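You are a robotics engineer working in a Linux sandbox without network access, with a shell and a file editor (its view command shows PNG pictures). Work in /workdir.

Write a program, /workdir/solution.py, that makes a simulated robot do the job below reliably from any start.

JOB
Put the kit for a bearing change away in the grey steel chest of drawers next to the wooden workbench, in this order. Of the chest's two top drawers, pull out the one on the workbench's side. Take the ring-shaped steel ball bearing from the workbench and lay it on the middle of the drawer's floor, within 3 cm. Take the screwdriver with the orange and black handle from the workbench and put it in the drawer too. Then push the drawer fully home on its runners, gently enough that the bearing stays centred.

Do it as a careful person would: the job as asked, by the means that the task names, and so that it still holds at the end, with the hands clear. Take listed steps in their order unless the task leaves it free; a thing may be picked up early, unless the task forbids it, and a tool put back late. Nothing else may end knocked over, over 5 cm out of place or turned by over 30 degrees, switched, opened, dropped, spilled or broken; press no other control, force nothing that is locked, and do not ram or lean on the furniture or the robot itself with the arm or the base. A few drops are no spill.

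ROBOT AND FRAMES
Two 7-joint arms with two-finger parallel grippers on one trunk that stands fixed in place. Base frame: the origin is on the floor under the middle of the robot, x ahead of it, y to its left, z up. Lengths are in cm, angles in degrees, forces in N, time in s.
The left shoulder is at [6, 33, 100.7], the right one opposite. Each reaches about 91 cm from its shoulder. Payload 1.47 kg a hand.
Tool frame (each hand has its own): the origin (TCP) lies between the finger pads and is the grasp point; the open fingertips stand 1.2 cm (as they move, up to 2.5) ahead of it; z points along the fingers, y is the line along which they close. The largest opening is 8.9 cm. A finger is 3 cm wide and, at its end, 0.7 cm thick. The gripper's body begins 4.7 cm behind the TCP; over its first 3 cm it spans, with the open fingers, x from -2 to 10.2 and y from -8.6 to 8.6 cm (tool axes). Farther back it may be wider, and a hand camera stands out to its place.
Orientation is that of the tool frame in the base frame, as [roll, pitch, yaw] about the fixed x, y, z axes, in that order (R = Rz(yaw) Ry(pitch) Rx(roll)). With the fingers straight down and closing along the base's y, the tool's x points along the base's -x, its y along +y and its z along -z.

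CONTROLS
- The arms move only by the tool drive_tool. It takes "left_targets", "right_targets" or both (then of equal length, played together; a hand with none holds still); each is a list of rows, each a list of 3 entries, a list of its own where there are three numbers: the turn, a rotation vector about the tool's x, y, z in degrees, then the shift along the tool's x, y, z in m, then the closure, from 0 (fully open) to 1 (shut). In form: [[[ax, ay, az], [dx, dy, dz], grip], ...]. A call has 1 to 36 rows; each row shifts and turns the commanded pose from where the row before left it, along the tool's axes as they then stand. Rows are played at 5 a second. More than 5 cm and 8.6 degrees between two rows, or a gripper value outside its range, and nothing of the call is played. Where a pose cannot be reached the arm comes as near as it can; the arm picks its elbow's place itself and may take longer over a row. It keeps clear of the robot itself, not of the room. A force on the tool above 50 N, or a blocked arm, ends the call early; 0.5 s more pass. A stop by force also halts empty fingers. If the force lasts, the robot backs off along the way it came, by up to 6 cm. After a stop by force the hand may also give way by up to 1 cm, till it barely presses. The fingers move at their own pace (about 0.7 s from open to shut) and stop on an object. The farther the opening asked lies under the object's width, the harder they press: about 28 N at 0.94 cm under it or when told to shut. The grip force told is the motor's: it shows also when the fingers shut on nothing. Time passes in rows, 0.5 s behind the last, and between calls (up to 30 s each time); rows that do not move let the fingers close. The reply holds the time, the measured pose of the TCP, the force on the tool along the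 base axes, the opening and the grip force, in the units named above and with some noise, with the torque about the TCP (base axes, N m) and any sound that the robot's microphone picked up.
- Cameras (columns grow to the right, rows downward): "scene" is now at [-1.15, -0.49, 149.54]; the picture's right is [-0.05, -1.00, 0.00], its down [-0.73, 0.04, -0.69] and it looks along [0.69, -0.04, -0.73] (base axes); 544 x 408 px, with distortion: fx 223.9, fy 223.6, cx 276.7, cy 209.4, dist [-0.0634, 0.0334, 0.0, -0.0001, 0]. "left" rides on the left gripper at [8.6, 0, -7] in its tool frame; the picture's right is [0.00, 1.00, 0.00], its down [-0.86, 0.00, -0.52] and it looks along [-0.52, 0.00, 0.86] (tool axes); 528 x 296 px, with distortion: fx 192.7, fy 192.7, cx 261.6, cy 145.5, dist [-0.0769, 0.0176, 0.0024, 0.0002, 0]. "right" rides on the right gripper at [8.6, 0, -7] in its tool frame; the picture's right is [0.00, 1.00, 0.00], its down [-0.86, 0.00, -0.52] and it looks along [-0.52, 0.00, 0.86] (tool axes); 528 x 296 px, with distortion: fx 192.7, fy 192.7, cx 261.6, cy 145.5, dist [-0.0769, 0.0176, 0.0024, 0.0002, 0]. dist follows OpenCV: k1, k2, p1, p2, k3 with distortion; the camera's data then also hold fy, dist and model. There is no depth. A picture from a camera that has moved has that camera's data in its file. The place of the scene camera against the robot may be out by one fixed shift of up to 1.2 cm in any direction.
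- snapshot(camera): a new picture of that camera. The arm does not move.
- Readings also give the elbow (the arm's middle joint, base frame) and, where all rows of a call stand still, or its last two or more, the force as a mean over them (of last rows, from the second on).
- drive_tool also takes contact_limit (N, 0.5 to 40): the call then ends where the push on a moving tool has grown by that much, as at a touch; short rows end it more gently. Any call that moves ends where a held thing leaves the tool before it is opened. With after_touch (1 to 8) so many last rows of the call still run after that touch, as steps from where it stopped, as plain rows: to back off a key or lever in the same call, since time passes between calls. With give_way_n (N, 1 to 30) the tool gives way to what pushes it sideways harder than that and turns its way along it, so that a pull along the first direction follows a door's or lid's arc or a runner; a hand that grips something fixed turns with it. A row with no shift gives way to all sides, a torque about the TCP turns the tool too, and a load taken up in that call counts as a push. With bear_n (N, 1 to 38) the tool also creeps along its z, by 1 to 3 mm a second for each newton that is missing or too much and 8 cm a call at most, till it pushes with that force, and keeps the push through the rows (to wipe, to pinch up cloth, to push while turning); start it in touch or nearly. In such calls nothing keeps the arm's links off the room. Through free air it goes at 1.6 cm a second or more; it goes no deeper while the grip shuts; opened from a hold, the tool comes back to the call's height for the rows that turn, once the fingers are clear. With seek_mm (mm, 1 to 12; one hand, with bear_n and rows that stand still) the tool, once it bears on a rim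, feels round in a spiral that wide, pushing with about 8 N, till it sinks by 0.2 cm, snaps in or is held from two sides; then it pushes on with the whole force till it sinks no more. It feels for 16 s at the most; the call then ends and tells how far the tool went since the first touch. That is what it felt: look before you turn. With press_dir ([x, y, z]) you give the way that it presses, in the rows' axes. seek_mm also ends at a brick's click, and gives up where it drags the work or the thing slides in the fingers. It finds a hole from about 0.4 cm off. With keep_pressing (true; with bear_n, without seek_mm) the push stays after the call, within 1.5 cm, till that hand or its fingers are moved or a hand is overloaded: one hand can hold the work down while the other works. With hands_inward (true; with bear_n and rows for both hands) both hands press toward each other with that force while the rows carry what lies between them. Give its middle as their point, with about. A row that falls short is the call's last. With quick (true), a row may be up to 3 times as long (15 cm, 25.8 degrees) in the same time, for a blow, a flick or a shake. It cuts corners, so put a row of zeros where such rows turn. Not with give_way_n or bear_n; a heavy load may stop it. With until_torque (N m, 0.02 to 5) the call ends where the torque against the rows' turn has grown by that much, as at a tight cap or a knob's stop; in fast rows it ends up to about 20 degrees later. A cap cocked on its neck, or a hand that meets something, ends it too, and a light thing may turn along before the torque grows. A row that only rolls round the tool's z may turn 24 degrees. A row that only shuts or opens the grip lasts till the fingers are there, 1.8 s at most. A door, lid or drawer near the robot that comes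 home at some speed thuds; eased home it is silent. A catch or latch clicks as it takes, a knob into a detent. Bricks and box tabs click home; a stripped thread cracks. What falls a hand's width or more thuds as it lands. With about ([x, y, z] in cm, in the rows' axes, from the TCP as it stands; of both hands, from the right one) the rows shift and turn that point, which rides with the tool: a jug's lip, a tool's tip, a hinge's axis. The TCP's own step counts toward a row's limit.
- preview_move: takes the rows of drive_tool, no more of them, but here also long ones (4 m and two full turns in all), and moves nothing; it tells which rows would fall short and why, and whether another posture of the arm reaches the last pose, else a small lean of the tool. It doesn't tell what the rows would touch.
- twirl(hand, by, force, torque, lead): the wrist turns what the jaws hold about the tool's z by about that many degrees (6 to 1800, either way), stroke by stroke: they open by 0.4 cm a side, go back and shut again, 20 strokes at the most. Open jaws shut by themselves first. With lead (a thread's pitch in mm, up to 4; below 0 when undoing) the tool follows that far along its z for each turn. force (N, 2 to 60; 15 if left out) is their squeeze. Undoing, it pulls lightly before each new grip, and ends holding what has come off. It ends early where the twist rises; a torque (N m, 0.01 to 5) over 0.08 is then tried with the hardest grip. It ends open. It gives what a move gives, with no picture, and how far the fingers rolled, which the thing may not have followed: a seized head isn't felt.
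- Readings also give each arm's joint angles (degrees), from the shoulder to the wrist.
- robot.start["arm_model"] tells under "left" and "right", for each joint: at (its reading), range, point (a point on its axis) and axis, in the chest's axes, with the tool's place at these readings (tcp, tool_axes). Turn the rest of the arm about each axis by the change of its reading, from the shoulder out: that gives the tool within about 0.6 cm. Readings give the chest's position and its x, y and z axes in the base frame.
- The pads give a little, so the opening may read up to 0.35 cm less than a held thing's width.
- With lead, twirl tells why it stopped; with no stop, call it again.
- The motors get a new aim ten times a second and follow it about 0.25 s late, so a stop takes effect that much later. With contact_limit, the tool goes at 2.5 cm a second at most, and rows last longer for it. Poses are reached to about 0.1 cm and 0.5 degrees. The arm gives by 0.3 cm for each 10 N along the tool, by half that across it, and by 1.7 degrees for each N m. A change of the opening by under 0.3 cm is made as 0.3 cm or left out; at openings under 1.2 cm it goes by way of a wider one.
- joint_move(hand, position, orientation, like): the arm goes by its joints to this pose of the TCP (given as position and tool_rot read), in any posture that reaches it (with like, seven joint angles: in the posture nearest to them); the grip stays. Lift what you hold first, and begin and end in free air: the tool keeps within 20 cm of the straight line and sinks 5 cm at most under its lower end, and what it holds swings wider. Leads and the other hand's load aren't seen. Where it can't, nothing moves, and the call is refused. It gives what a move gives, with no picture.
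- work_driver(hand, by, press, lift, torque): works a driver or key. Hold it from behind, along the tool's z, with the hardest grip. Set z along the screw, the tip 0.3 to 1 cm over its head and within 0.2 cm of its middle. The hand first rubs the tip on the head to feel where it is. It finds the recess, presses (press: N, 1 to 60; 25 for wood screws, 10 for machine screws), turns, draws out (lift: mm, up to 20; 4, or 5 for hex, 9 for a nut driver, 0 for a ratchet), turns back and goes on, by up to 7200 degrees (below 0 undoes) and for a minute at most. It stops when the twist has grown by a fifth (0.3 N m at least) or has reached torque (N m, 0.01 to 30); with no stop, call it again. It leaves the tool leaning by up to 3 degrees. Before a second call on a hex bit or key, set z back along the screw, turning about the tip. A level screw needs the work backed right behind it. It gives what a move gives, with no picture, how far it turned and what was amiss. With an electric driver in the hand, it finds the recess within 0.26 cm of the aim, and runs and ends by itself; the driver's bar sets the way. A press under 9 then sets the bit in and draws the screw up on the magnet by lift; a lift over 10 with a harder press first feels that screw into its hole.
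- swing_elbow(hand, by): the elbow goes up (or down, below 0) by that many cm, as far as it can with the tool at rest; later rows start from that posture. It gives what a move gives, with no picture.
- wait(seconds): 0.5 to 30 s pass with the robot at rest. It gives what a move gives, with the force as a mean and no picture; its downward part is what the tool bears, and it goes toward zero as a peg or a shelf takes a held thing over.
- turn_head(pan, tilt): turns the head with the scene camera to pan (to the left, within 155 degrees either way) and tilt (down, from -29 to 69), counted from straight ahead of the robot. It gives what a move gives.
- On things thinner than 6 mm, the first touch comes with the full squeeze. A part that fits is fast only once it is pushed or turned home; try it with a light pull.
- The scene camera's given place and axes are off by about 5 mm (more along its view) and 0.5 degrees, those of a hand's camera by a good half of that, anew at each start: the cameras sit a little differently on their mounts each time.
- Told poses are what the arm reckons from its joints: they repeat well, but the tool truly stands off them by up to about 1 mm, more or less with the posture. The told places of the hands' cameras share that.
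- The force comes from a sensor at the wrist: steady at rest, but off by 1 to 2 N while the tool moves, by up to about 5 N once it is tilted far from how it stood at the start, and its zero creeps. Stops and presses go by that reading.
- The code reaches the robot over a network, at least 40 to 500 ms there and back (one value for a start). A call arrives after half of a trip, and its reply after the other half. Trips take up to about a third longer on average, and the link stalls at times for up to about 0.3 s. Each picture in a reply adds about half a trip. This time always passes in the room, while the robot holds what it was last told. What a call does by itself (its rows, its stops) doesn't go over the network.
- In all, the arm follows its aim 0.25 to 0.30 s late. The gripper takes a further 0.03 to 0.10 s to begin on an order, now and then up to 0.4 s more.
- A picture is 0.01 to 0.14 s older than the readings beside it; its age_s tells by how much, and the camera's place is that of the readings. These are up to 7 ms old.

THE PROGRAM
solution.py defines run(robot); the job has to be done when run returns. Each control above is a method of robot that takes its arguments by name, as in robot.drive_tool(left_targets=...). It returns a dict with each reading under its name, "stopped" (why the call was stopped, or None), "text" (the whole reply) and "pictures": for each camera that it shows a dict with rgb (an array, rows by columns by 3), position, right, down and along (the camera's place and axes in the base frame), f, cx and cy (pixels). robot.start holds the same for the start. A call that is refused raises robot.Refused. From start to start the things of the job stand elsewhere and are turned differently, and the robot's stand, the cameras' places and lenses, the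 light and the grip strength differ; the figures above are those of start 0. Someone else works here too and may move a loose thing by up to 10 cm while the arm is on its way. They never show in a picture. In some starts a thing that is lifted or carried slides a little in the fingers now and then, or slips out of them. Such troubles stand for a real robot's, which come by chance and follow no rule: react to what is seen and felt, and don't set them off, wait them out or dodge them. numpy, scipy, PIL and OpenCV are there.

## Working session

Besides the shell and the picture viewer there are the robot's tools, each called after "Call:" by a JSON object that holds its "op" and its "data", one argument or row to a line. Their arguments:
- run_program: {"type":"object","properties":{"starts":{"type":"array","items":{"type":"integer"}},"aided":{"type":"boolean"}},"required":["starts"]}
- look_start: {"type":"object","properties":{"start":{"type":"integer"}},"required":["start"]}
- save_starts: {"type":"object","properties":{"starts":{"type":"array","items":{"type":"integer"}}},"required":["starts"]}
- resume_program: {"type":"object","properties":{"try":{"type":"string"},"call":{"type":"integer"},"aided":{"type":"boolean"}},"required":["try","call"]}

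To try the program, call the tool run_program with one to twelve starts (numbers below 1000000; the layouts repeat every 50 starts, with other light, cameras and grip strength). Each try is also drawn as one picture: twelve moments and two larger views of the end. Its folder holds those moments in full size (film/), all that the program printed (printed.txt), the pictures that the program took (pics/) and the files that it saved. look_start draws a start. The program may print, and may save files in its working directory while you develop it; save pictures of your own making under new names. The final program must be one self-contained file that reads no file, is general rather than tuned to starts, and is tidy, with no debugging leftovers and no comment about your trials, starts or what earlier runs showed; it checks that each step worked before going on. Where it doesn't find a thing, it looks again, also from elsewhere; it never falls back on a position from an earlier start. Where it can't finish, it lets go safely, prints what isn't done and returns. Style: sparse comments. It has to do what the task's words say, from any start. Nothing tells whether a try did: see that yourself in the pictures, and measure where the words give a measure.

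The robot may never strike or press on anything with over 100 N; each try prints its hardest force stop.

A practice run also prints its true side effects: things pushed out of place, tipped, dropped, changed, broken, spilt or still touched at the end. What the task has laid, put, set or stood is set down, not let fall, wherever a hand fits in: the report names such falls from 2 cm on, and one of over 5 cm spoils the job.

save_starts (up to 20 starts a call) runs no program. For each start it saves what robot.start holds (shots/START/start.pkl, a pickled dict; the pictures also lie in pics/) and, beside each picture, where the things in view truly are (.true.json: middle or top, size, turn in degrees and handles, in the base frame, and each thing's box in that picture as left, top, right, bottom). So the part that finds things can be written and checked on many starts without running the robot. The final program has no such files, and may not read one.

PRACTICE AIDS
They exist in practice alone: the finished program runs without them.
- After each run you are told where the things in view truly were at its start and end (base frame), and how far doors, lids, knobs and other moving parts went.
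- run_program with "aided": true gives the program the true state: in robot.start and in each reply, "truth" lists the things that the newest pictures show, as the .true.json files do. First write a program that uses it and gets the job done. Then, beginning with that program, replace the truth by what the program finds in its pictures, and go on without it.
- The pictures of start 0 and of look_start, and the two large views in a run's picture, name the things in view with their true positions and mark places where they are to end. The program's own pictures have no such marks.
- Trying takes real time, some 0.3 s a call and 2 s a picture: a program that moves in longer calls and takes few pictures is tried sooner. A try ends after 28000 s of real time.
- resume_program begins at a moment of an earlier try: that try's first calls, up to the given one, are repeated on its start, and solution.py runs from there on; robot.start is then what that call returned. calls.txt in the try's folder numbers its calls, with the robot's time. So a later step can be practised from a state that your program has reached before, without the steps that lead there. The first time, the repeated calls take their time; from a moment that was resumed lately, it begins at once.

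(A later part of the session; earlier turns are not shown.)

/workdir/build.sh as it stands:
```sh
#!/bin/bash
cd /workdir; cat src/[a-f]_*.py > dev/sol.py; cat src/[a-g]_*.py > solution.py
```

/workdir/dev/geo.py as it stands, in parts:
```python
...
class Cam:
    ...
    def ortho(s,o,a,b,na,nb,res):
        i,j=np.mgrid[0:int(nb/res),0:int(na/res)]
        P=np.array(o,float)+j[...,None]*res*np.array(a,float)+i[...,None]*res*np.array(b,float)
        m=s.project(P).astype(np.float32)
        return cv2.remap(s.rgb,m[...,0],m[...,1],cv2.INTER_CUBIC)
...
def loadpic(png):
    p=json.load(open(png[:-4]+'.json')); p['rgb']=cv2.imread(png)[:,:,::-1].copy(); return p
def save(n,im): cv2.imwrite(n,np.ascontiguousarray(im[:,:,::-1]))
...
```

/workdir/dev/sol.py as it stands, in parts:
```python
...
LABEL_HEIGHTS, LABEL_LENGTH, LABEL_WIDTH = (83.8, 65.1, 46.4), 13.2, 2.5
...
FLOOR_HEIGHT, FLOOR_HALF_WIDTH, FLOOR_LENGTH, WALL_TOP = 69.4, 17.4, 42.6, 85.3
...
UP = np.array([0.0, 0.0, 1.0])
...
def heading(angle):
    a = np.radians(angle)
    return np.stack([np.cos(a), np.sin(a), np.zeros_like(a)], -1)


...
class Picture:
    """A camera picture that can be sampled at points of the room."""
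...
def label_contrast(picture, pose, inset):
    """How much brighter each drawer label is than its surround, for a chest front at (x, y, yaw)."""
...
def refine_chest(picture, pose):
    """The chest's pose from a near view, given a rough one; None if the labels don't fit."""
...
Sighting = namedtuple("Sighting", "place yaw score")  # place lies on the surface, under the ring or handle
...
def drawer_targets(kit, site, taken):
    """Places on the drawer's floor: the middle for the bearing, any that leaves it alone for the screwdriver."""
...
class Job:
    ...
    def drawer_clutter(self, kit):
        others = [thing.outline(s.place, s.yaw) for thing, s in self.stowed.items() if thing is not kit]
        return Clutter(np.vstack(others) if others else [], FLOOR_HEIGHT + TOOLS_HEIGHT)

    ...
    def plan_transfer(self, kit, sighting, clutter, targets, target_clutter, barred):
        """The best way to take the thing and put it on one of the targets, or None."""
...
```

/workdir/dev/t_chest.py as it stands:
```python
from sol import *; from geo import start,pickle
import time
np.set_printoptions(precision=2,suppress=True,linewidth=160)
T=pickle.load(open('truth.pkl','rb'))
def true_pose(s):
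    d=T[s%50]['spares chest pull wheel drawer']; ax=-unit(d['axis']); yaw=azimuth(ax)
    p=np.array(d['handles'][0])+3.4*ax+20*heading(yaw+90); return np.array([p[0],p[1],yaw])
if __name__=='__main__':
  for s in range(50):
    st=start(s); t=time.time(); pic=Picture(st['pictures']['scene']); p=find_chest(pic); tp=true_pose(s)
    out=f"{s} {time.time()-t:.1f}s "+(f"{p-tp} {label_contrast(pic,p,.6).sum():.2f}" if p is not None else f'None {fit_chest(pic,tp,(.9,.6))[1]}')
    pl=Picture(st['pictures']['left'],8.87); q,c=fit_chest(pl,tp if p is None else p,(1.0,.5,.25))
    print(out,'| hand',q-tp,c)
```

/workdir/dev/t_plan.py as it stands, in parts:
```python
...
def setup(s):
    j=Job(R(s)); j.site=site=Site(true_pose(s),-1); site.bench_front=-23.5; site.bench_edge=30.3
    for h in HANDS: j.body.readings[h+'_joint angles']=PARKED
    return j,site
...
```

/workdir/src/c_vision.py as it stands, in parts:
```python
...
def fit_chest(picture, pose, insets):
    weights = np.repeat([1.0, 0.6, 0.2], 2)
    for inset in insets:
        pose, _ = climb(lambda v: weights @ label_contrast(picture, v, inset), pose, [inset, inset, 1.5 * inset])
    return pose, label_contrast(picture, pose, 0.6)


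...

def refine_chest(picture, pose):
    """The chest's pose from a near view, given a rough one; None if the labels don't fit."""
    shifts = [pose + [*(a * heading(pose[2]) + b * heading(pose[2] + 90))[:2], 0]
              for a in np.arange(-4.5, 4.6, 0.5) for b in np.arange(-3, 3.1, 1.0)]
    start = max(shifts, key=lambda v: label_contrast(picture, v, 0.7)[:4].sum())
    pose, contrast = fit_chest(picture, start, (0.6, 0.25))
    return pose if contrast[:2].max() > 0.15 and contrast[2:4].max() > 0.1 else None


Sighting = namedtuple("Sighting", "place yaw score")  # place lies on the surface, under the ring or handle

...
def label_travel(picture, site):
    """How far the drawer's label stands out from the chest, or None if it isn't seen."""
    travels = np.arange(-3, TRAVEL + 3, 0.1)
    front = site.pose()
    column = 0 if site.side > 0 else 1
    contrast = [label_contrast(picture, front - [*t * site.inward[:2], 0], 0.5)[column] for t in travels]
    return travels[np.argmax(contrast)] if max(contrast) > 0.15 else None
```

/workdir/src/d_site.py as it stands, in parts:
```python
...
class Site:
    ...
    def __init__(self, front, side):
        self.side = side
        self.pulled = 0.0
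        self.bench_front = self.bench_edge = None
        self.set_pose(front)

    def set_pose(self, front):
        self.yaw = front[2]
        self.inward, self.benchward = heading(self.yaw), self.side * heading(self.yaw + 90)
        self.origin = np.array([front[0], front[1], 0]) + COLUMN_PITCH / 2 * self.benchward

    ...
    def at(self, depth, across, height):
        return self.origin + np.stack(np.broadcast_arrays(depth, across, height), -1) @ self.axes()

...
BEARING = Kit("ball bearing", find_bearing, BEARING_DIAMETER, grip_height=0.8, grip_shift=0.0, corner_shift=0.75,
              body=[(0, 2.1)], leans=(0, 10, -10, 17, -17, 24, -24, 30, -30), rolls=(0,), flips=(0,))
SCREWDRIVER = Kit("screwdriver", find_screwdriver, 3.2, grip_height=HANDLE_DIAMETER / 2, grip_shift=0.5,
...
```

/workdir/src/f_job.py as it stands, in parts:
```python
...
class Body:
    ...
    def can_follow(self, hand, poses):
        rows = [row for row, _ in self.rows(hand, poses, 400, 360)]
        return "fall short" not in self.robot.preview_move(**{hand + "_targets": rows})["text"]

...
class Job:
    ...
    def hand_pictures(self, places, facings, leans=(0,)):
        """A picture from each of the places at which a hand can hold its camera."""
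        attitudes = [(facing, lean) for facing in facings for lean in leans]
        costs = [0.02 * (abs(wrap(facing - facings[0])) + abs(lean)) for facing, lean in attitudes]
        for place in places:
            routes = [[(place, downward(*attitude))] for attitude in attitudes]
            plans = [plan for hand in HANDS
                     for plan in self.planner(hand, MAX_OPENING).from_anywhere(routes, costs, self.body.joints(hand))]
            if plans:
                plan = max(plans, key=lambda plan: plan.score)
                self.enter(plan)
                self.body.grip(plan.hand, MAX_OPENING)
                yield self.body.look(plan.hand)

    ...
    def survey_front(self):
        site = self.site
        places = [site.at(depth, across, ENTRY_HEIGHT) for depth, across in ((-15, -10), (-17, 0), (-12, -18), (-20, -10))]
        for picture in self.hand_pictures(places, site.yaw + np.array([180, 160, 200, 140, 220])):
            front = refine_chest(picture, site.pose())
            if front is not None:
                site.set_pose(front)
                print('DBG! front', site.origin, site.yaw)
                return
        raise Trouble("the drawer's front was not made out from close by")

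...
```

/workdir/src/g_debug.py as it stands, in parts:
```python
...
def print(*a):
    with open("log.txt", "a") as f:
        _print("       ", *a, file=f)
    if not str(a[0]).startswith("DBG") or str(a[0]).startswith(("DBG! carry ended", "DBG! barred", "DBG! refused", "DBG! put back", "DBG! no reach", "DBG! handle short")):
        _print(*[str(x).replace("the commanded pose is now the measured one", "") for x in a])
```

View /workdir/runs/017_start5/film.png

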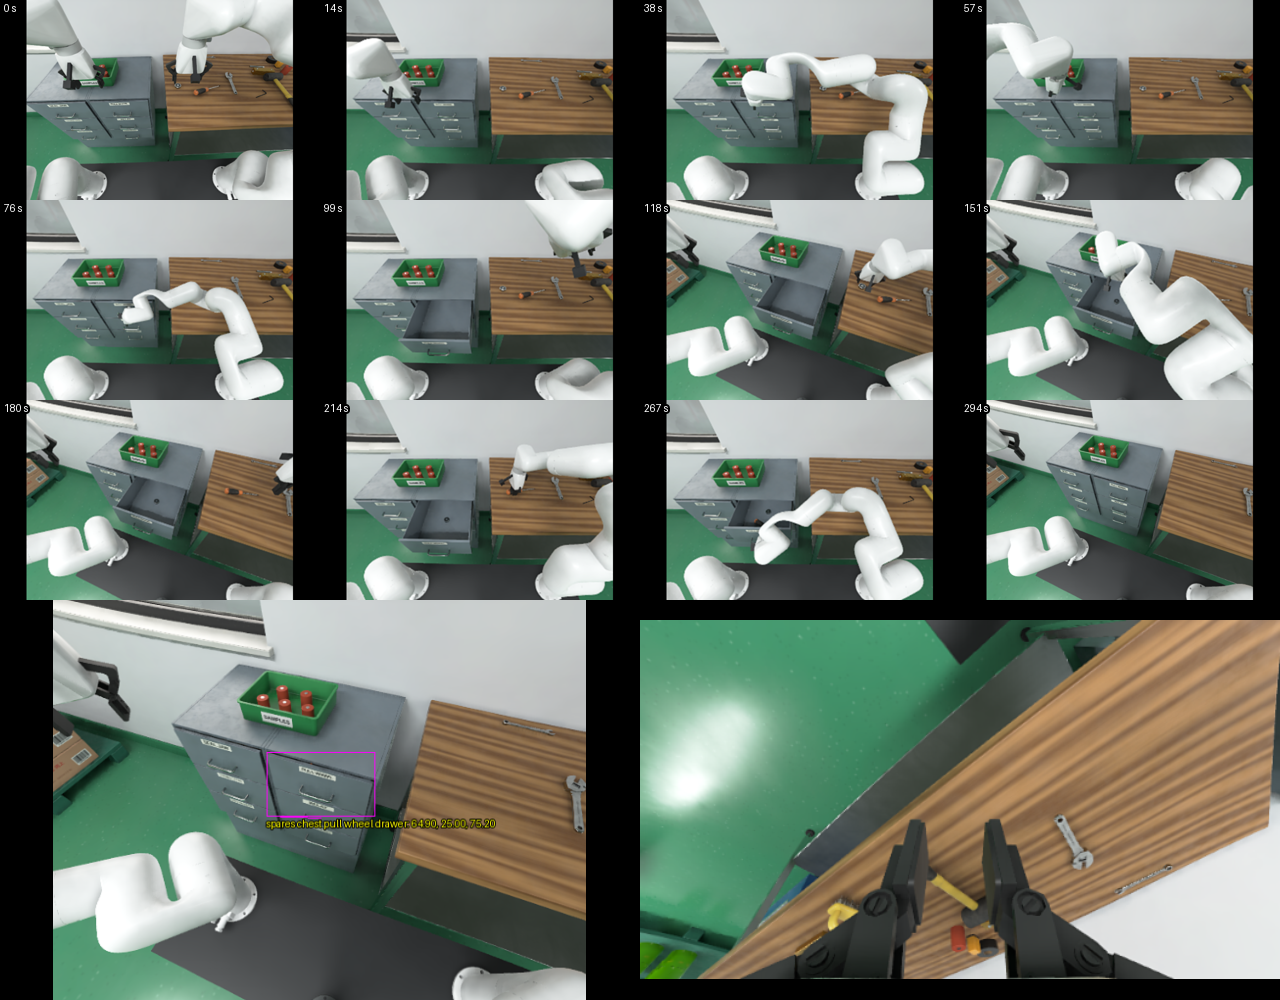

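```bash
cd /workdir/dev && cat > t_front.py <<'E'
import sys,glob,re
from sol import *; from geo import loadpic,Cam,save,grid
from t_chest import true_pose
def front_pic(d):
    fs=sorted(f for f in glob.glob(d+'/pics/*.png') if '000_' not in f and 'scene' not in f)
    return fs[0]
if __name__=='__main__':
    ims=[]
    for d in sys.argv[1:]:
        s=int(d.split('start')[-1]); tp=true_pose(s%50); c=Cam(loadpic(front_pic(d)))
        lf=heading(tp[2]+90); o=np.array([tp[0],tp[1],90.])+42*lf
        im=c.ortho(o,-lf,-UP,84,32,0.106)
        for side in(1,-1):
            for z in LABEL_HEIGHTS[:2]:
                for e in(1,-1):
                    j=int((42-side*20+e*6.6)/0.106); i=int((90-z)/0.106)
                    im[i-20:i-13,j]=(255,0,0); im[i+13:i+20,j]=(255,0,0)
        ims.append(im); print(d,c.o.round(1),tp)
    save('front.png',np.vstack([np.hstack(ims[k:k+2]) for k in range(0,len(ims),2)]))
E
python3 t_front.py ../runs/017_start{26,5,30,36} ../runs/016_start12 ../runs/013_start1
```

```text
../runs/017_start26 [ 30.8  35.6 110. ] [54.8 45.  -0. ]
../runs/017_start5 [ 28.2  35.7 110. ] [49.8 45.  -0. ]
../runs/017_start30 [ 26.6  41.1 109.9] [49.8 50.  -0. ]
../runs/017_start36 [ 31.5  40.4 110. ] [54.8 50.  -0. ]
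../runs/016_start12 [ 24.2  15.  110. ] [31.66 38.75 45.  ]
../runs/013_start1 [ 30.4  35.2 110.1] [54.8 45.  -0. ]
```

View /workdir/dev/front.png

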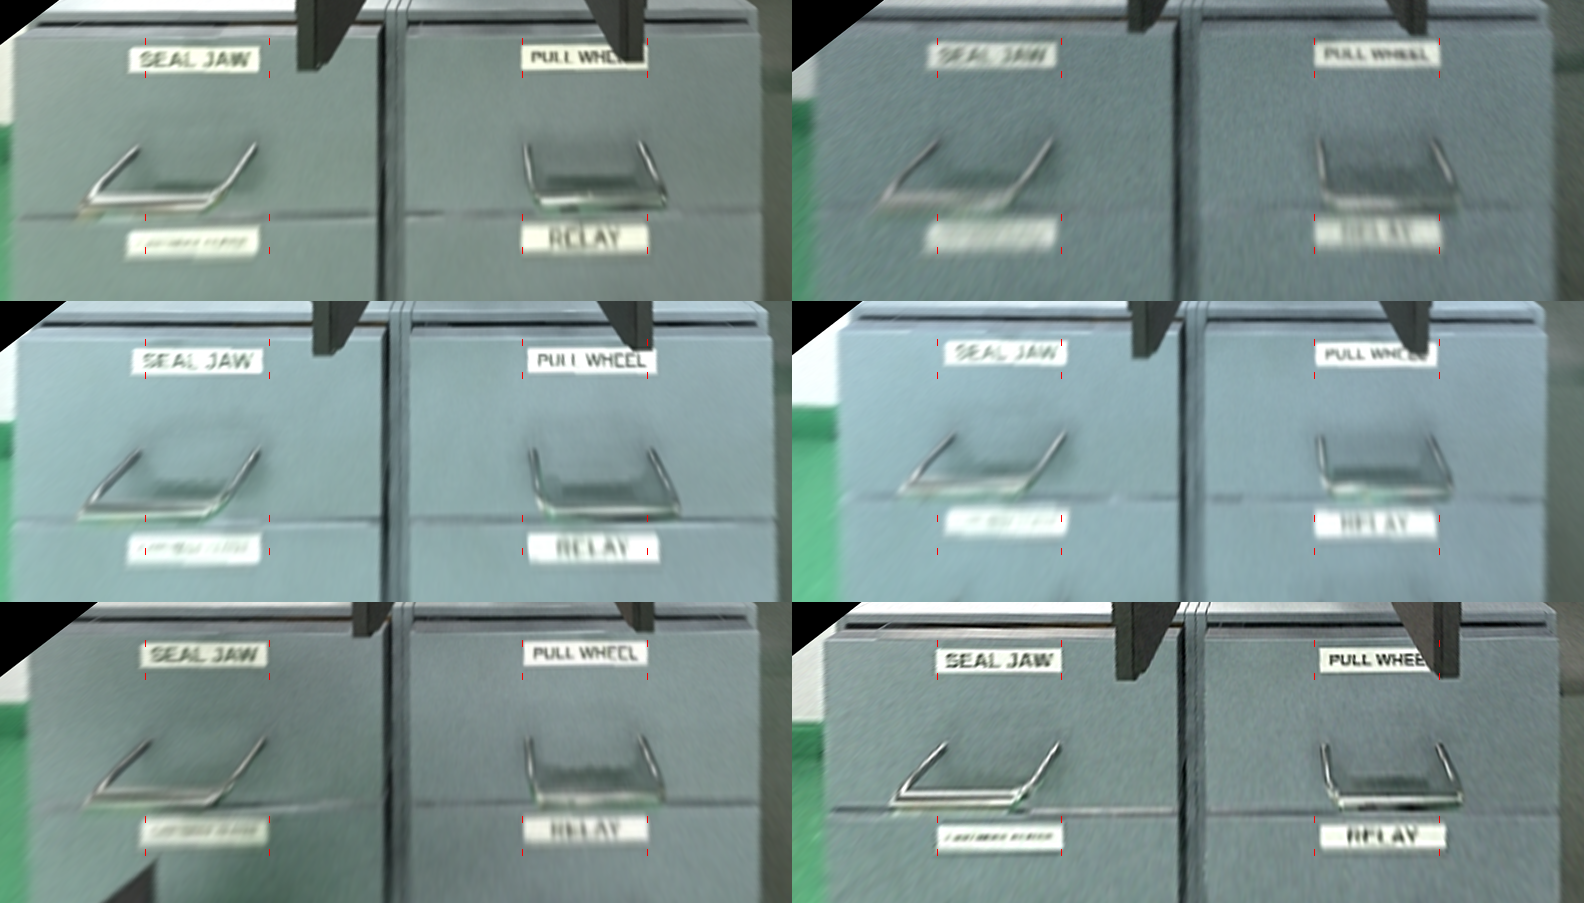

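```bash
cd /workdir/dev && python3 - <<'E'
import json,glob
for f in glob.glob('/workdir/shots/0/pics/*.true.json')+glob.glob('/workdir/shots/12/pics/*scene*.true.json'):
    d=json.load(open(f)); d=d if isinstance(d,list) else d.get('things',d)
    print(f,[(t['name'],t.get('centre'),t.get('size')) for t in d if 'drawer' in t['name'] or 'chest' in t['name']])
E
cat t_chest.py | head -20; grep -n "COLUMN_PITCH" ../src/*.py | cut -c1-170
```

```text
/workdir/shots/0/pics/000_scene.true.json [('spares chest pull wheel drawer', [64.9, 25.0, 75.2], None)]
/workdir/shots/0/pics/000_right.true.json [('spares chest pull wheel drawer', [64.9, 25.0, 75.2], None)]
/workdir/shots/0/pics/000_left.true.json [('spares chest pull wheel drawer', [64.9, 25.0, 75.2], None)]
/workdir/shots/12/pics/000_scene.true.json [('spares chest pull wheel drawer', [56.5, 35.3, 75.2], None)]
from sol import *; from geo import start,pickle
import time
np.set_printoptions(precision=2,suppress=True,linewidth=160)
T=pickle.load(open('truth.pkl','rb'))
def true_pose(s):
    d=T[s%50]['spares chest pull wheel drawer']; ax=-unit(d['axis']); yaw=azimuth(ax)
    p=np.array(d['handles'][0])+3.4*ax+20*heading(yaw+90); return np.array([p[0],p[1],yaw])
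if __name__=='__main__':
  for s in range(50):
    st=start(s); t=time.time(); pic=Picture(st['pictures']['scene']); p=find_chest(pic); tp=true_pose(s)
    out=f"{s} {time.time()-t:.1f}s "+(f"{p-tp} {label_contrast(pic,p,.6).sum():.2f}" if p is not None else f'None {fit_chest(pic,tp,(.9,.6))[1]}')
    pl=Picture(st['pictures']['left'],8.87); q,c=fit_chest(pl,tp if p is None else p,(1.0,.5,.25))
    print(out,'| hand',q-tp,c)
../src/a_head.py:23:CHEST_TOP, CHEST_DEPTH, CHEST_EDGE, COLUMN_PITCH = 88.0, 50.0, 1.1, 40.0
../src/c_vision.py:67:    middles = np.array([(side * COLUMN_PITCH / 2, z) for z in LABEL_HEIGHTS for side in (1, -1)])
../src/c_vision.py:89:    on_label = np.abs(np.abs(line) - COLUMN_PITCH / 2) < LABEL_LENGTH / 2
../src/c_vision.py:100:    column = np.array([*COLUMN_PITCH * heading(best[2] + 90)[:2], 0])
../src/d_site.py:25:        self.origin = np.array([front[0], front[1], 0]) + COLUMN_PITCH / 2 * self.benchward
../src/d_site.py:28:        return np.array([*(self.origin - COLUMN_PITCH / 2 * self.benchward)[:2], self.yaw])
../src/d_site.py:77:        half, far, front = COLUMN_PITCH / 2, -1.5 * COLUMN_PITCH, -self.pulled
```

```bash
cd /workdir/dev && cat > t_pitch.py <<'E'
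from t_front import *
import sol
from geo import start
np.set_printoptions(precision=2,suppress=True,linewidth=160)
out=[]
for d in sorted(glob.glob('../runs/01[367]_start*')):
    s=int(d.split('start')[-1]); tp=true_pose(s%50); pic=Picture(loadpic(front_pic(d)),8.87)
    pose=refine_chest(pic,tp); lf=np.array([*heading(pose[2]+90)[:2],0])
    sh=np.arange(-3,3,0.05)
    C=np.array([label_contrast(pic,pose+t*lf,0.5) for t in sh])
    far,near=(sh[C[:,[k,k+2]].sum(1).argmax()] for k in (0,1))
    e=(pose-tp); dep=e[:2]@heading(tp[2])[:2]; lat=e[:2]@heading(tp[2]+90)[:2]
    out.append([dep,e[2],lat,lat+near,40+far-near]); print(d[-12:],np.array(out[-1]))
out=np.array(out); print(out.mean(0),out.std(0))
E
python3 t_pitch.py
```

```text
s/013_start0 [-0.03  0.29 -0.29 -0.39 40.3 ]
s/013_start1 [ 0.04  0.09 -0.47 -0.52 40.55]
/013_start12 [ 0.58  0.25  0.95 -0.25 41.25]
/013_start22 [ 0.21  0.24  0.46 -0.29 40.85]
/016_start10 [ 0.02 -0.02 -0.03 -0.33 40.55]
/016_start12 [ 0.61  0.19  1.02 -0.28 41.4 ]
/016_start27 [-0.12 -0.18  0.18 -0.02 40.65]
s/016_start3 [ 0.28  0.22 -0.   -0.45 40.55]
/016_start45 [-0.14 -0.17  0.39  0.44 40.35]
s/016_start7 [-0.28  0.32  0.4   0.2  40.45]
/017_start10 [-0.02 -0.11 -0.01 -0.36 40.55]
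s/017_start2 [ 0.29  0.21 -0.26 -0.76 41.1 ]
/017_start26 [ 0.01  0.29  1.42  0.12 41.3 ]
/017_start30 [-0.06  0.35  1.15 -0.7  41.75]
/017_start33 [ 0.2  -0.16 -0.14 -0.34 41.15]
/017_start36 [ 0.64 -0.14 -0.02  0.03 40.2 ]
/017_start40 [ 0.01 -0.12 -0.62 -0.67 40.15]
s/017_start5 [ 0.3   0.24  0.92 -0.13 41.15]
[ 0.14  0.1   0.28 -0.26 40.79] [0.26 0.19 0.58 0.31 0.45]
```

```bash
cd /workdir && python3 - <<'E'
def sub(path, old, new):
    s=open(path).read()
    assert s.count(old)==1,(path,old[:60],s.count(old))
    open(path,'w').write(s.replace(old,new))
def between(path, a, b, new):
    s=open(path).read()
    i=s.index(a); j=s.index(b,i)
    open(path,'w').write(s[:i]+new+s[j:])
F='src/f_job.py'
sub('src/a_head.py','88.0, 50.0, 1.1, 40.0','88.0, 50.0, 1.1, 40.6')
between('src/c_vision.py','def refine_chest','Sighting = ','''def refine_chest(picture, pose, column):
    """The chest's pose from a near view, given a rough one, truest for this column; None if the labels don't fit."""
    shifts = [pose + [*(a * heading(pose[2]) + b * heading(pose[2] + 90))[:2], 0]
              for a in np.arange(-4.5, 4.6, 0.5) for b in np.arange(-3, 3.1, 1.0)]
    start = max(shifts, key=lambda v: label_contrast(picture, v, 0.7)[:4].sum())
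    pose, contrast = fit_chest(picture, start, (0.6, 0.25))
    if contrast[:2].max() < 0.15 or contrast[2:4].max() < 0.1:
        return None
    shifts = [pose + [*b * heading(pose[2] + 90)[:2], 0] for b in np.arange(-2, 2.01, 0.05)]
    return max(shifts, key=lambda v: label_contrast(picture, v, 0.4)[column:4:2].sum())


''')
sub('src/c_vision.py','''    column = 0 if site.side > 0 else 1
    contrast = [label_contrast(picture, front - [*t * site.inward[:2], 0], 0.5)[column] for t in travels]''','''    contrast = [label_contrast(picture, front - [*t * site.inward[:2], 0], 0.5)[site.column] for t in travels]''')
sub('src/d_site.py','''        self.side = side
''','''        self.side, self.column = side, 0 if side > 0 else 1
''')
sub(F,'''abs(lean)) for facing, lean in attitudes]''','''abs(lean - leans[0])) for facing, lean in attitudes]''')
sub(F,'''np.array([180, 160, 200, 140, 220])):
            front = refine_chest(picture, site.pose())
            if front is not None:
                site.set_pose(front)
''','''np.array([180, 160, 200, 140, 220]), (12, 0)):
            front = refine_chest(picture, site.pose(), site.column)
            if front is not None:
                # Until the bar has been felt, err on the side on which the fingers have more room.
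                site.set_pose(front - [*0.4 * site.inward[:2], 0])
''')
sub(F,'((-15, -10), (-17, 0), (-12, -18), (-20, -10))','((-13, -8), (-16, 0), (-11, -16), (-19, -8))')
sub(F,'''        return "fall short" not in self.robot.preview_move(**{hand + "_targets": rows})["text"]''','''        text = self.robot.preview_move(**{hand + "_targets": rows})["text"]
        if "fall short" in text: print('DBG preview', text[:400])
        return "fall short" not in text''')
E
./build.sh; grep -B3 "DBG! barred" runs/017_start33/log.txt | grep -v sweep | cut -c1-150 | head -30; grep "DBG! bar " runs/017_start33/log.txt
```

```text
 13 t  19.9 joint_move r at [ 43.02 -19.78 126.45] q [ 12 -27  26 110 -42  84 -69] F [-0.8  0.   0.2] w 8.87 like [ 12 -28  26 110 -42  83 -69]
 14 t  21.5 joint_move r at [ 47.94  -0.07 110.93] q [ -1  -7  52 113 -47  61 -34] F [-0.8 -0.4  0.6] w 8.87 like [ -2  -8  53 113 -47  60 -35]
 15 t  23.0 joint_move r at [ 38.86  16.82 102.96] q [-14  11  78 116 -49  36  -2] F [-1.  -0.4  0.2] w 8.87 like [-16  12  80 116 -51  37  -1]
        DBG! barred right (33, 20, 1) -2.5923791933355385
--
 16 t  24.7 joint_move r at [ 39.2   17.51 101.23] q [ 21  10  42 111 -42  40  -5] F [-1.  -0.3  0. ] w 8.87 like [ 21  10  43 111 -42  41  -5]
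 17 t  26.2 joint_move r at [ 38.65  18.3  102.99] q [ 56   9   9 106 -36  46  -7] F [-1.1  0.   0.1] w 8.87 like [ 57   9   8 106 -36  46  -8]
 18 t  27.9 drive_tool r at [ 38.69  18.29 103.01] q [ 56   9   9 106 -36  46  -7] F [-0.9 -0.1 -0.1] w 2.88
        DBG! barred right (33, 10, 1) -2.6428769626824917
--
 19 t  29.5 joint_move r at [ 38.42  17.5  103.03] q [ 34   3  26 117 -28  29 -16] F [-0.6 -0.3  0.5] w 2.88 like [ 32   3  28 117 -29  29 -16]
 20 t  30.8 joint_move r at [ 39.05  15.53 102.97] q [  9  -3  46 128 -23  12 -23] F [-1.  -0.2  0.2] w 2.88 like [  9  -3  46 128 -21  12 -24]
 21 t  32.0 drive_tool r at [ 39.06  15.55 103.  ] q [  9  -3  46 128 -22  12 -23] F [-1.1 -0.1  0.4] w 2.88
        DBG! barred right (33, 30, 1) -3.166995006285088
--
 24 t  37.0 joint_move r at [33.15 19.26 97.37] q [   2   32   79  108  -64   61 -134] F [-0.8 -0.5  0.4] w 2.88 like [   2   33   80  108  -66   62 -
 25 t  38.5 joint_move r at [ 38.65  18.3  103.04] q [  -2   43   91  102  -78   77 -170] F [-0.8 -0.2  0.4] w 2.88 like [  -2   46   93  102  -81   8
 26 t  39.8 drive_tool r at [ 38.67  18.28 103.01] q [  -2   43   91  102  -78   77 -170] F [-0.8  0.   0.1] w 2.88
        DBG! barred right (33, 10, -1) -3.1919060172409255
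 27 t  41.5 joint_move r at [ 38.8   16.87 103.05] q [ -19   30   92  114  -70   51 -172] F [-1.  0.  0.] w 2.88 like [ -18   31   92  113  -71   52 -
 28 t  42.8 drive_tool r at [ 38.82  16.88 103.03] q [ -18   30   92  114  -70   51 -172] F [-0.9  0.  -0.1] w 2.88
        DBG! barred right (33, 20, -1) -3.331618625111415
--
171 t 279.1 joint_move r at [ 40.04   1.12 110.97] q [ 92 -13 -32 111 -33  71 -32] F [-0.6 -0.3 -0.2] w 5.89 like [ 97 -14 -37 111 -34  72 -32]
172 t 280.7 joint_move r at [ 25.5   18.32 103.01] q [111   2 -32 113 -37  54   5] F [-1.1 -0.6  0.1] w 5.89 like [120   2 -41 113 -36  53   5]
173 t 282.4 drive_tool r at [ 25.52  18.29 103.  ] q [110   2 -32 113 -37  53   5] F [-0.8 -0.6  0.3] w 2.88
        DBG! barred right (33, 10, 1) -1.9630630364868098
        DBG! bar right (33, 10, 1) -2.3 short 0.07 error -0.06 [49.88 19.66  0.  ] 0.0
        DBG! bar right (33, 20, 1) -2.3 short -0.02 error 0.03 [49.88 19.66  0.  ] 26.04
```

Call:
{"op": "run_program", "data": {
  "starts": [33,26,36],
  "aided": true
}}

```text
start 33: the program ran to its end; ended at 388 s after 234 calls; force stops 0; side effects: none; picture: runs/018_start33/film.png
truly, at the start (base frame, cm): spares chest pull wheel drawer middle [64.9, 20.0, 75.2], slid to 0.0 (shut 0.0, open 33.7); ball bearing middle [53.8, -12.9, 90.6], turned 100.0 degrees; cross screwdriver middle [63.1, -29.1, 91.5], turned -9.0 degrees
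truly, at the end (base frame, cm): spares chest pull wheel drawer middle [64.9, 20.0, 75.2], slid to -0.0 (shut 0.0, open 33.7); ball bearing middle [73.1, 19.7, 70.0], turned 146.0 degrees; cross screwdriver middle [64.4, 27.1, 70.9], turned -4.0 degrees
truly, parts that move: spares chest pull wheel drawer slides from 0 (shut) to 337 (open) mm: 0 at the start, 0 to 258.3 on the way, -0 at the end; spares chest relay drawer slides from 0 (shut) to 337 (open) mm: 0 at the start, 0 to 0 on the way, 0 at the end; spares chest coding foil reel drawer slides from 0 (shut) to 337 (open) mm: 0 at the start, 0 to 0 on the way, 0 at the end; spares chest seal jaw drawer slides from 0 (shut) to 337 (open) mm: 0 at the start, 0 to 0 on the way, 0 at the end; spares chest cartridge heater drawer slides from 0 (shut) to 337 (open) mm: 0 at the start, 0 to 0 on the way, 0 at the end
DBG! barred right (33, 20, 1) -2.591179200776245
DBG! barred right (33, 10, 1) -2.520036397651234
DBG! barred right (33, 30, 1) -3.084355137342486
DBG! barred right (33, 10, -1) -3.1321053575815068
DBG! barred right (33, 20, -1) -3.001892120638041
DBG! carry ended stopped in row 3 (left hand): the held thing left the tool;  [50.27 25.19 75.76] 0.0
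DBG! barred right (33, 10, 1) -1.963063036498938
Done: the bearing and the screwdriver are in the drawer, and it is shut.

start 26: the program ran to its end; ended at 231 s after 136 calls; force stops 0; side effects: none; picture: runs/018_start26/film.png
truly, at the start (base frame, cm): spares chest pull wheel drawer middle [69.9, 25.0, 75.2], slid to 0.0 (shut 0.0, open 33.7); ball bearing middle [57.2, -17.5, 90.6], turned -27.0 degrees; cross screwdriver middle [74.0, -21.3, 91.5], turned -133.0 degrees
truly, at the end (base frame, cm): spares chest pull wheel drawer middle [69.9, 25.0, 75.2], slid to -0.0 (shut 0.0, open 33.7); ball bearing middle [78.1, 25.0, 70.0], turned -21.0 degrees; cross screwdriver middle [70.4, 16.7, 70.9], turned -178.0 degrees
truly, parts that move: spares chest pull wheel drawer slides from 0 (shut) to 337 (open) mm: 0 at the start, 0 to 312.5 on the way, -0 at the end; spares chest relay drawer slides from 0 (shut) to 337 (open) mm: 0 at the start, 0 to 0 on the way, 0 at the end; spares chest coding foil reel drawer slides from 0 (shut) to 337 (open) mm: 0 at the start, 0 to 0 on the way, 0 at the end
Done: the bearing and the screwdriver are in the drawer, and it is shut.

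start 36: the program ran to its end; ended at 278 s after 160 calls; force stops 0; side effects: none; picture: runs/018_start36/film.png
truly, at the start (base frame, cm): spares chest pull wheel drawer middle [69.9, 30.0, 75.2], slid to 0.0 (shut 0.0, open 33.7); ball bearing middle [38.6, -21.5, 90.6], turned -145.0 degrees; cross screwdriver middle [60.1, -8.0, 91.5], turned -26.0 degrees; pull wheel middle [74.0, 41.0, 91.4], turned -90.0 degrees
truly, at the end (base frame, cm): spares chest pull wheel drawer middle [69.9, 30.0, 75.2], slid to -0.0 (shut 0.0, open 33.7); ball bearing middle [77.3, 29.8, 70.0], turned -130.0 degrees; cross screwdriver middle [68.6, 22.3, 70.9], turned 0.0 degrees
truly, parts that move: spares chest pull wheel drawer slides from 0 (shut) to 337 (open) mm: 0 at the start, 0 to 266.5 on the way, -0 at the end; spares chest relay drawer slides from 0 (shut) to 337 (open) mm: 0 at the start, 0 to 0 on the way, 0 at the end; spares chest coding foil reel drawer slides from 0 (shut) to 337 (open) mm: 0 at the start, 0 to 0 on the way, 0 at the end; spares chest seal jaw drawer slides from 0 (shut) to 337 (open) mm: 0 at the start, 0 to 0 on the way, 0 at the end
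DBG! barred right (33, 30, 1) -4.393716576548007
DBG! barred right (33, 30, 1) -3.64707922862765
Done: the bearing and the screwdriver are in the drawer, and it is shut.
```

```bash
cd /workdir
grep -h "DBG preview\|DBG! barred\|DBG! bar \|DBG! front" runs/018_start{33,36}/log.txt | cut -c1-420; echo; grep -n "DBG! \(plan\|look\|search\|carry\|set\|placed\|check\|grip\)\|TRUTH" runs/018_start33/log.txt | cut -c1-210
```

```text
        DBG! front [49.49 19.67  0.  ] -0.13518666555906111
        DBG preview right hand would fall short: row 4, 5 (row 4: the arm would meet the robot's body; short by 0.6 cm and 0.0 degrees; another posture of the arm reaches the last pose)
        DBG! barred right (33, 20, 1) -2.591179200776245
        DBG preview right hand would fall short: row 4, 5, 6, 7 (row 4: the arm would meet the robot's body; short by 0.6 cm and 0.0 degrees; another posture of the arm reaches the last pose)
        DBG! barred right (33, 10, 1) -2.520036397651234
        DBG preview right hand would fall short: row 4, 5 (row 4: the arm would meet the robot's body; short by 0.6 cm and 0.0 degrees; another posture of the arm reaches the last pose)
        DBG! barred right (33, 30, 1) -3.084355137342486
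        DBG preview right hand would fall short: row 4, 5 (row 4: the arm would meet the robot's body; short by 0.6 cm and 0.0 degrees; another posture of the arm reaches the last pose)
        DBG! barred right (33, 10, -1) -3.1321053575815068
        DBG preview right hand would fall short: row 4, 5 (row 4: the arm would meet the robot's body; short by 0.6 cm and 0.0 degrees; another posture of the arm reaches the last pose)
        DBG! barred right (33, 20, -1) -3.001892120638041
        DBG! bar right (33, 10, 1) -2.4 short 0.06 error 0.36 [49.86 19.67  0.  ] 0.0
        DBG preview right hand would fall short: row 1, 2 (row 1: the arm would meet the other arm; short by 1.1 cm and 0.0 degrees; another posture of the arm reaches the last pose)
        DBG! barred right (33, 10, 1) -1.963063036498938
        DBG! bar right (33, 20, 1) -2.3 short -0.0 error 0.03 [49.86 19.67  0.  ] 25.78
        DBG! front [55.23 29.91  0.  ] -0.15593882468501352
        DBG preview right hand would fall short: row 5, 6, 7 (row 5: the arm would meet the robot's body; short by 3.2 cm and 0.0 degrees; another posture of the arm reaches the last pose)
        DBG! barred right (33, 30, 1) -4.393716576548007
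        DBG preview right hand would fall short: row 6 (row 6: the arm would meet the other arm; short by 9.9 cm and 0.0 degrees; another posture of the arm reaches the last pose)
        DBG! barred right (33, 30, 1) -3.64707922862765
        DBG! bar right (33, 30, 1) -3.6 short 0.79 error -0.57 [54.66 29.91  0.  ] 0.0
        DBG! bar right (33, 30, 1) -3.3 short -0.05 error 0.15 [54.66 29.91  0.  ] 26.52

7:  6 t   0.0 snapshot {'camera': 'scene'} TRUTH [('ball bearing', [53.8, -12.9, 90.6], 100.0, 0), (' screwdriver', [63.1, -29.1, 91.5], -9.0, 0)]
13: 10 t   0.0 snapshot {'camera': 'left'} TRUTH [('ball bearing', [53.8, -12.9, 90.6], 100.0, 0), (' screwdriver', [63.1, -29.1, 91.5], -9.0, 0)]
79: 52 t   0.0 snapshot {'camera': 'scene'} TRUTH [('ball bearing', [53.8, -12.9, 90.6], 100.0, 0), (' screwdriver', [63.1, -29.1, 91.5], -9.0, 0)]
81:        DBG! plan ball bearing right Style(lean=17, flip=0) -0.7 -1.4
87: 57 t   0.0 snapshot {'camera': 'right'} TRUTH [('ball bearing', [53.8, -12.9, 90.6], 100.0, 0), (' screwdriver', [63.1, -29.1, 91.5], -9.0, 0)]
88:        DBG! look ball bearing 1 Sighting(place=array([ 53.44, -12.86,  90.  ]), yaw=0.0, score=0.8747210502624512)
90: 59 t   0.0 snapshot {'camera': 'right'} TRUTH [('ball bearing', [53.8, -12.9, 90.6], 100.0, 0), (' screwdriver', [63.1, -29.1, 91.5], -9.0, 0)]
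91:        DBG! look ball bearing 2 Sighting(place=array([ 53.5 , -12.82,  90.  ]), yaw=0.0, score=0.8767509460449219)
94:        DBG! carry -0.6 [23.4  0.  72.1]
96:        DBG! grip 4.12 [-0.8 -0.2  0.6]
110: 75 t   0.0 snapshot {'camera': 'scene'} TRUTH [('ball bearing', [47.6, 20.1, 70.0], 145.0, 0), (' screwdriver', [63.1, -29.1, 91.5], -9.0, 0)]
111:        DBG! search ball bearing Sighting(place=array([47.32, 19.39, 69.4 ]), yaw=0.0, score=0.3088099956512451)
112:        DBG! plan ball bearing left Style(lean=17, flip=0) -0.9 -0.9
121: 83 t   0.0 snapshot {'camera': 'left'} TRUTH [('ball bearing', [47.6, 20.1, 70.0], 145.0, 0), (' screwdriver', [63.1, -29.1, 91.5], -9.0, 0)]
122:        DBG! look ball bearing 1 Sighting(place=array([47.52, 19.9 , 69.4 ]), yaw=0.0, score=0.7741284370422363)
124: 85 t   0.0 snapshot {'camera': 'left'} TRUTH [('ball bearing', [52.6, 25.7, 70.0], 144.0, 0), (' screwdriver', [63.1, -29.1, 91.5], -9.0, 0)]
125:        DBG! look ball bearing 2 None
135: 93 t   0.0 snapshot {'camera': 'scene'} TRUTH [('ball bearing', [52.6, 25.7, 70.0], 144.0, 0), (' screwdriver', [63.1, -29.1, 91.5], -9.0, 0)]
136:        DBG! search ball bearing Sighting(place=array([52.34, 24.95, 69.4 ]), yaw=0.0, score=0.2351752519607544)
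137:        DBG! plan ball bearing left Style(lean=30, flip=0) -3.3 -4.2
147:102 t   0.0 snapshot {'camera': 'left'} TRUTH [('ball bearing', [52.6, 25.7, 70.0], 144.0, 0), (' screwdriver', [63.1, -29.1, 91.5], -9.0, 0)]
148:        DBG! look ball bearing 1 Sighting(place=array([52.37, 25.47, 69.4 ]), yaw=0.0, score=0.29733550548553467)
150:104 t   0.0 snapshot {'camera': 'left'} TRUTH [('ball bearing', [52.6, 25.7, 70.0], 144.0, 0), (' screwdriver', [63.1, -29.1, 91.5], -9.0, 0)]
151:        DBG! look ball bearing 2 Sighting(place=array([52.6 , 25.34, 69.4 ]), yaw=0.0, score=0.4571529030799866)
154:        DBG! carry -1.2 [22.91 -0.   72.2 ]
156:        DBG! grip 4.12 [-0.8  0.2  3.2]
158:        DBG! carry ended stopped in row 3 (left hand): the held thing left the tool; the commanded pose is now the measured one [50.27 25.19 75.76] 0.0
169:117 t   0.0 snapshot {'camera': 'scene'} TRUTH [('ball bearing', [51.8, 25.4, 70.0], 147.0, 0), (' screwdriver', [63.1, -29.1, 91.5], -9.0, 0)]
170:        DBG! search ball bearing Sighting(place=array([51.46, 24.72, 69.4 ]), yaw=0.0, score=0.29177021980285645)
171:        DBG! plan ball bearing left Style(lean=30, flip=0) -2.2 -2.4
181:126 t   0.0 snapshot {'camera': 'left'} TRUTH [('ball bearing', [51.8, 25.4, 70.0], 147.0, 0), (' screwdriver', [63.1, -29.1, 91.5], -9.0, 0)]
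182:        DBG! look ball bearing 1 Sighting(place=array([51.61, 25.35, 69.4 ]), yaw=0.0, score=0.2973976135253906)
184:128 t   0.0 snapshot {'camera': 'left'} TRUTH [('ball bearing', [51.8, 25.4, 70.0], 147.0, 0), (' screwdriver', [63.1, -29.1, 91.5], -9.0, 0)]
185:        DBG! look ball bearing 2 Sighting(place=array([51.81, 25.13, 69.4 ]), yaw=0.0, score=0.5117985010147095)
188:        DBG! carry -0.4 [22.91 -0.   72.2 ]
190:        DBG! grip 4.12 [-0.8 -0.3  2.6]
196:        DBG! set [-0.02 -0.01  0.03] 4.12 [-1.   0.3  1.2]
199:139 t   0.0 snapshot {'camera': 'left'} TRUTH [('ball bearing', [47.3, 19.7, 70.0], 146.0, 0), (' screwdriver', [63.1, -29.1, 91.5], -9.0, 0)]
200:        DBG! placed Sighting(place=array([47.05, 19.5 , 69.4 ]), yaw=0.0, score=0.48678553104400635) [47.25 19.67 69.4 ]
211:149 t   0.0 snapshot {'camera': 'scene'} TRUTH [('ball bearing', [47.3, 19.7, 70.0], 146.0, 0), (' screwdriver', [63.1, -29.1, 91.5], -9.0, 0)]
212:        DBG! search screwdriver None
215:152 t   0.0 snapshot {'camera': 'scene'} TRUTH [('ball bearing', [47.3, 19.7, 70.0], 146.0, 0), (' screwdriver', [63.1, -29.1, 91.5], -9.0, 0)]
216:        DBG! search screwdriver None
221:156 t   0.0 snapshot {'camera': 'left'} TRUTH [('ball bearing', [47.3, 19.7, 70.0], 146.0, 0), (' screwdriver', [63.1, -29.1, 91.5], -9.0, 0)]
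222:        DBG! search screwdriver None
226:159 t   0.0 snapshot {'camera': 'left'} TRUTH [('ball bearing', [47.3, 19.7, 70.0], 146.0, 0), (' screwdriver', [63.1, -29.1, 91.5], -9.0, 0)]
227:        DBG! search screwdriver None
234:164 t   0.0 snapshot {'camera': 'scene'} TRUTH [('ball bearing', [47.3, 19.7, 70.0], 146.0, 0), (' screwdriver', [63.1, -29.1, 91.5], -9.0, 0)]
235:        DBG! search screwdriver Sighting(place=array([ 57.65, -28.9 ,  90.  ]), yaw=-9.400487529739621, score=0.6175471576614096)
236:        DBG! plan screwdriver right Style(lean=0, flip=0) -0.6 -2.1
244:171 t   0.0 snapshot {'camera': 'right'} TRUTH [('ball bearing', [47.3, 19.7, 70.0], 146.0, 0), (' screwdriver', [63.1, -29.1, 91.5], -9.0, 0)]
245:        DBG! look screwdriver 1 Sighting(place=array([ 57.74, -27.84,  90.  ]), yaw=-9.662547340904325, score=0.7549709514099443)
247:173 t   0.0 snapshot {'camera': 'right'} TRUTH [('ball bearing', [47.3, 19.7, 70.0], 146.0, 0), (' screwdriver', [63.1, -29.1, 91.5], -9.0, 0)]
248:        DBG! look screwdriver 2 Sighting(place=array([ 57.82, -27.84,  90.  ]), yaw=-9.618713986040348, score=0.7268905727736944)
251:        DBG! carry -1.5 [ 9.5  -7.8  71.85]
253:        DBG! grip 3.4 [-1.4  1.6  2. ]
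259:        DBG! set [ 0.05 -0.01  0.04] 3.4 [-0.5 -0.5 -0.1]
262:184 t   0.0 snapshot {'camera': 'right'} TRUTH [('ball bearing', [47.3, 19.7, 70.0], 146.0, 0), (' screwdriver', [38.6, 27.1, 70.9], -4.0, 0)]
263:        DBG! placed Sighting(place=array([33.  , 27.91, 69.4 ]), yaw=-3.72341925044347, score=0.7173883841248384) [47.25 19.67 69.4 ]
275:194 t   0.0 snapshot {'camera': 'left'} TRUTH [('ball bearing', [47.3, 19.7, 70.0], 146.0, 0), (' screwdriver', [38.6, 27.1, 70.9], -4.0, 0)]
276:        DBG! check [Sighting(place=array([47.23, 19.53, 69.4 ]), yaw=0.0, score=0.5581140518188477), Sighting(place=array([32.55, 27.37, 69.4 ]), yaw=-3.83029478292201, score=0.6927757679689155)] [47.25 19.
325:226 t   0.0 snapshot {'camera': 'scene'} TRUTH [('ball bearing', [73.1, 19.7, 70.0], 146.0, 0), (' screwdriver', [64.4, 27.1, 70.9], -4.0, 0)]
```

```bash
cd /workdir && sed -n 95,103p runs/018_start33/log.txt | cut -c1-300; cat > dev/t_reach.py <<'E'
from t_plan import *
s=int(sys.argv[1]); pull=float(sys.argv[2]); kit=BEARING
j,site=setup(s); site.pulled=pull
print('start',s,'pull',pull)
for d in (4.2,7,14,21,25,28,31,34,37):
    out=f'{d:5.1f} (depth {d-pull:5.1f}) '
    for a in (-15.2,-12,0,12,15.2):
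        sg=Sighting(site.at(d-pull,a,FLOOR_HEIGHT),0,1); taken=j.drawer_clutter(kit)
        tr=j.plan_transfer(kit,sg,taken,drawer_targets(kit,site,taken),taken,[])
        out+=f' {tr.pick.hand[0]}{tr.style.lean:4d}' if tr else '   -- '
    print(out,flush=True)
E
sed -i 's/leans=(0, 10, -10, 17, -17, 24, -24, 30, -30)/leans=(0, 10, -10, 17, -17, 24, -24, 30, -30, 36, -38, -46)/' src/d_site.py; ./build.sh; cd dev; export OMP_NUM_THREADS=1; timeout 550 python3 t_reach.py 0 26.2
```

```text
 62 t 101.4 drive_tool r at [ 53.69 -12.97  92.76] q [ 15   8  14 116 -23  54 -92] F [-0.8 -0.2  0.6] w 4.12
        DBG! grip 4.12 [-0.8 -0.2  0.6]
 63 t 103.0 drive_tool r at [ 52.09 -11.51  99.45] q [ 16   3  16 111 -20  64 -95] F [-0.7  0.  -0.7] w 4.12
 64 t 107.2 drive_tool r at [42.02 17.56 99.49] q [  34   25   33   86  -31   68 -106] F [-0.4 -0.3 -0.6] w 4.12
 65 t 110.5 drive_tool r at [46.85 19.65 75.68] q [ 38  50  23  84 -45  46 -96] F [-0.9 -0.1 -0.5] w 4.12
 66 t 112.1 drive_tool r at [47.54 19.59 73.36] q [ 39  54  22  83 -46  44 -96] F [-0.5  0.   0.2] w 4.09
 67 t 113.1 drive_tool r at [47.5  19.57 73.38] q [ 39  54  22  83 -46  44 -96] F [-0.7 -0.3  0.9] w 0.0 STOP stopped in row 1 (right hand): the held thing left the tool; the commanded pose is now the measured one || stopped in row 1 (right hand): the held thing left the tool; the commanded pose is 
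 68 t 114.3 drive_tool r at [46.36 19.67 78.25] q [ 38  47  24  86 -44  48 -97] F [-0.5 -0.4  0.6] w 0.0 STOP stopped in row 2 (right hand): the held thing left the tool; the commanded pose is now the measured one || stopped in row 2 (right hand): the held thing left the tool; the commanded pose is 
 69 t 124.8 drive_tool r at [ 46.34  19.73 102.98] q [  38   35   31   66  -33   77 -111] F [-0.4  0.2  0.2] w 0.0
start 0 pull 26.2
  4.2 (depth -22.0)    --    --  l  30   --    -- 
  7.0 (depth -19.2)    --  l  30 l  17 l  30   -- 
 14.0 (depth -12.2)  l  36 l  17 l  17 r  10 l  36
 21.0 (depth  -5.2)    --  l  24 l  17 l  30   -- 
 25.0 (depth  -1.2)    --  l  30 l  24 r  30   -- 
 28.0 (depth   1.8)    --  l  36 l  30 r  36   -- 
 31.0 (depth   4.8)    --    --  r  36   --    -- 
 34.0 (depth   7.8)    --    --    --    --    -- 
 37.0 (depth  10.8)    --    --    --    --    -- 
```

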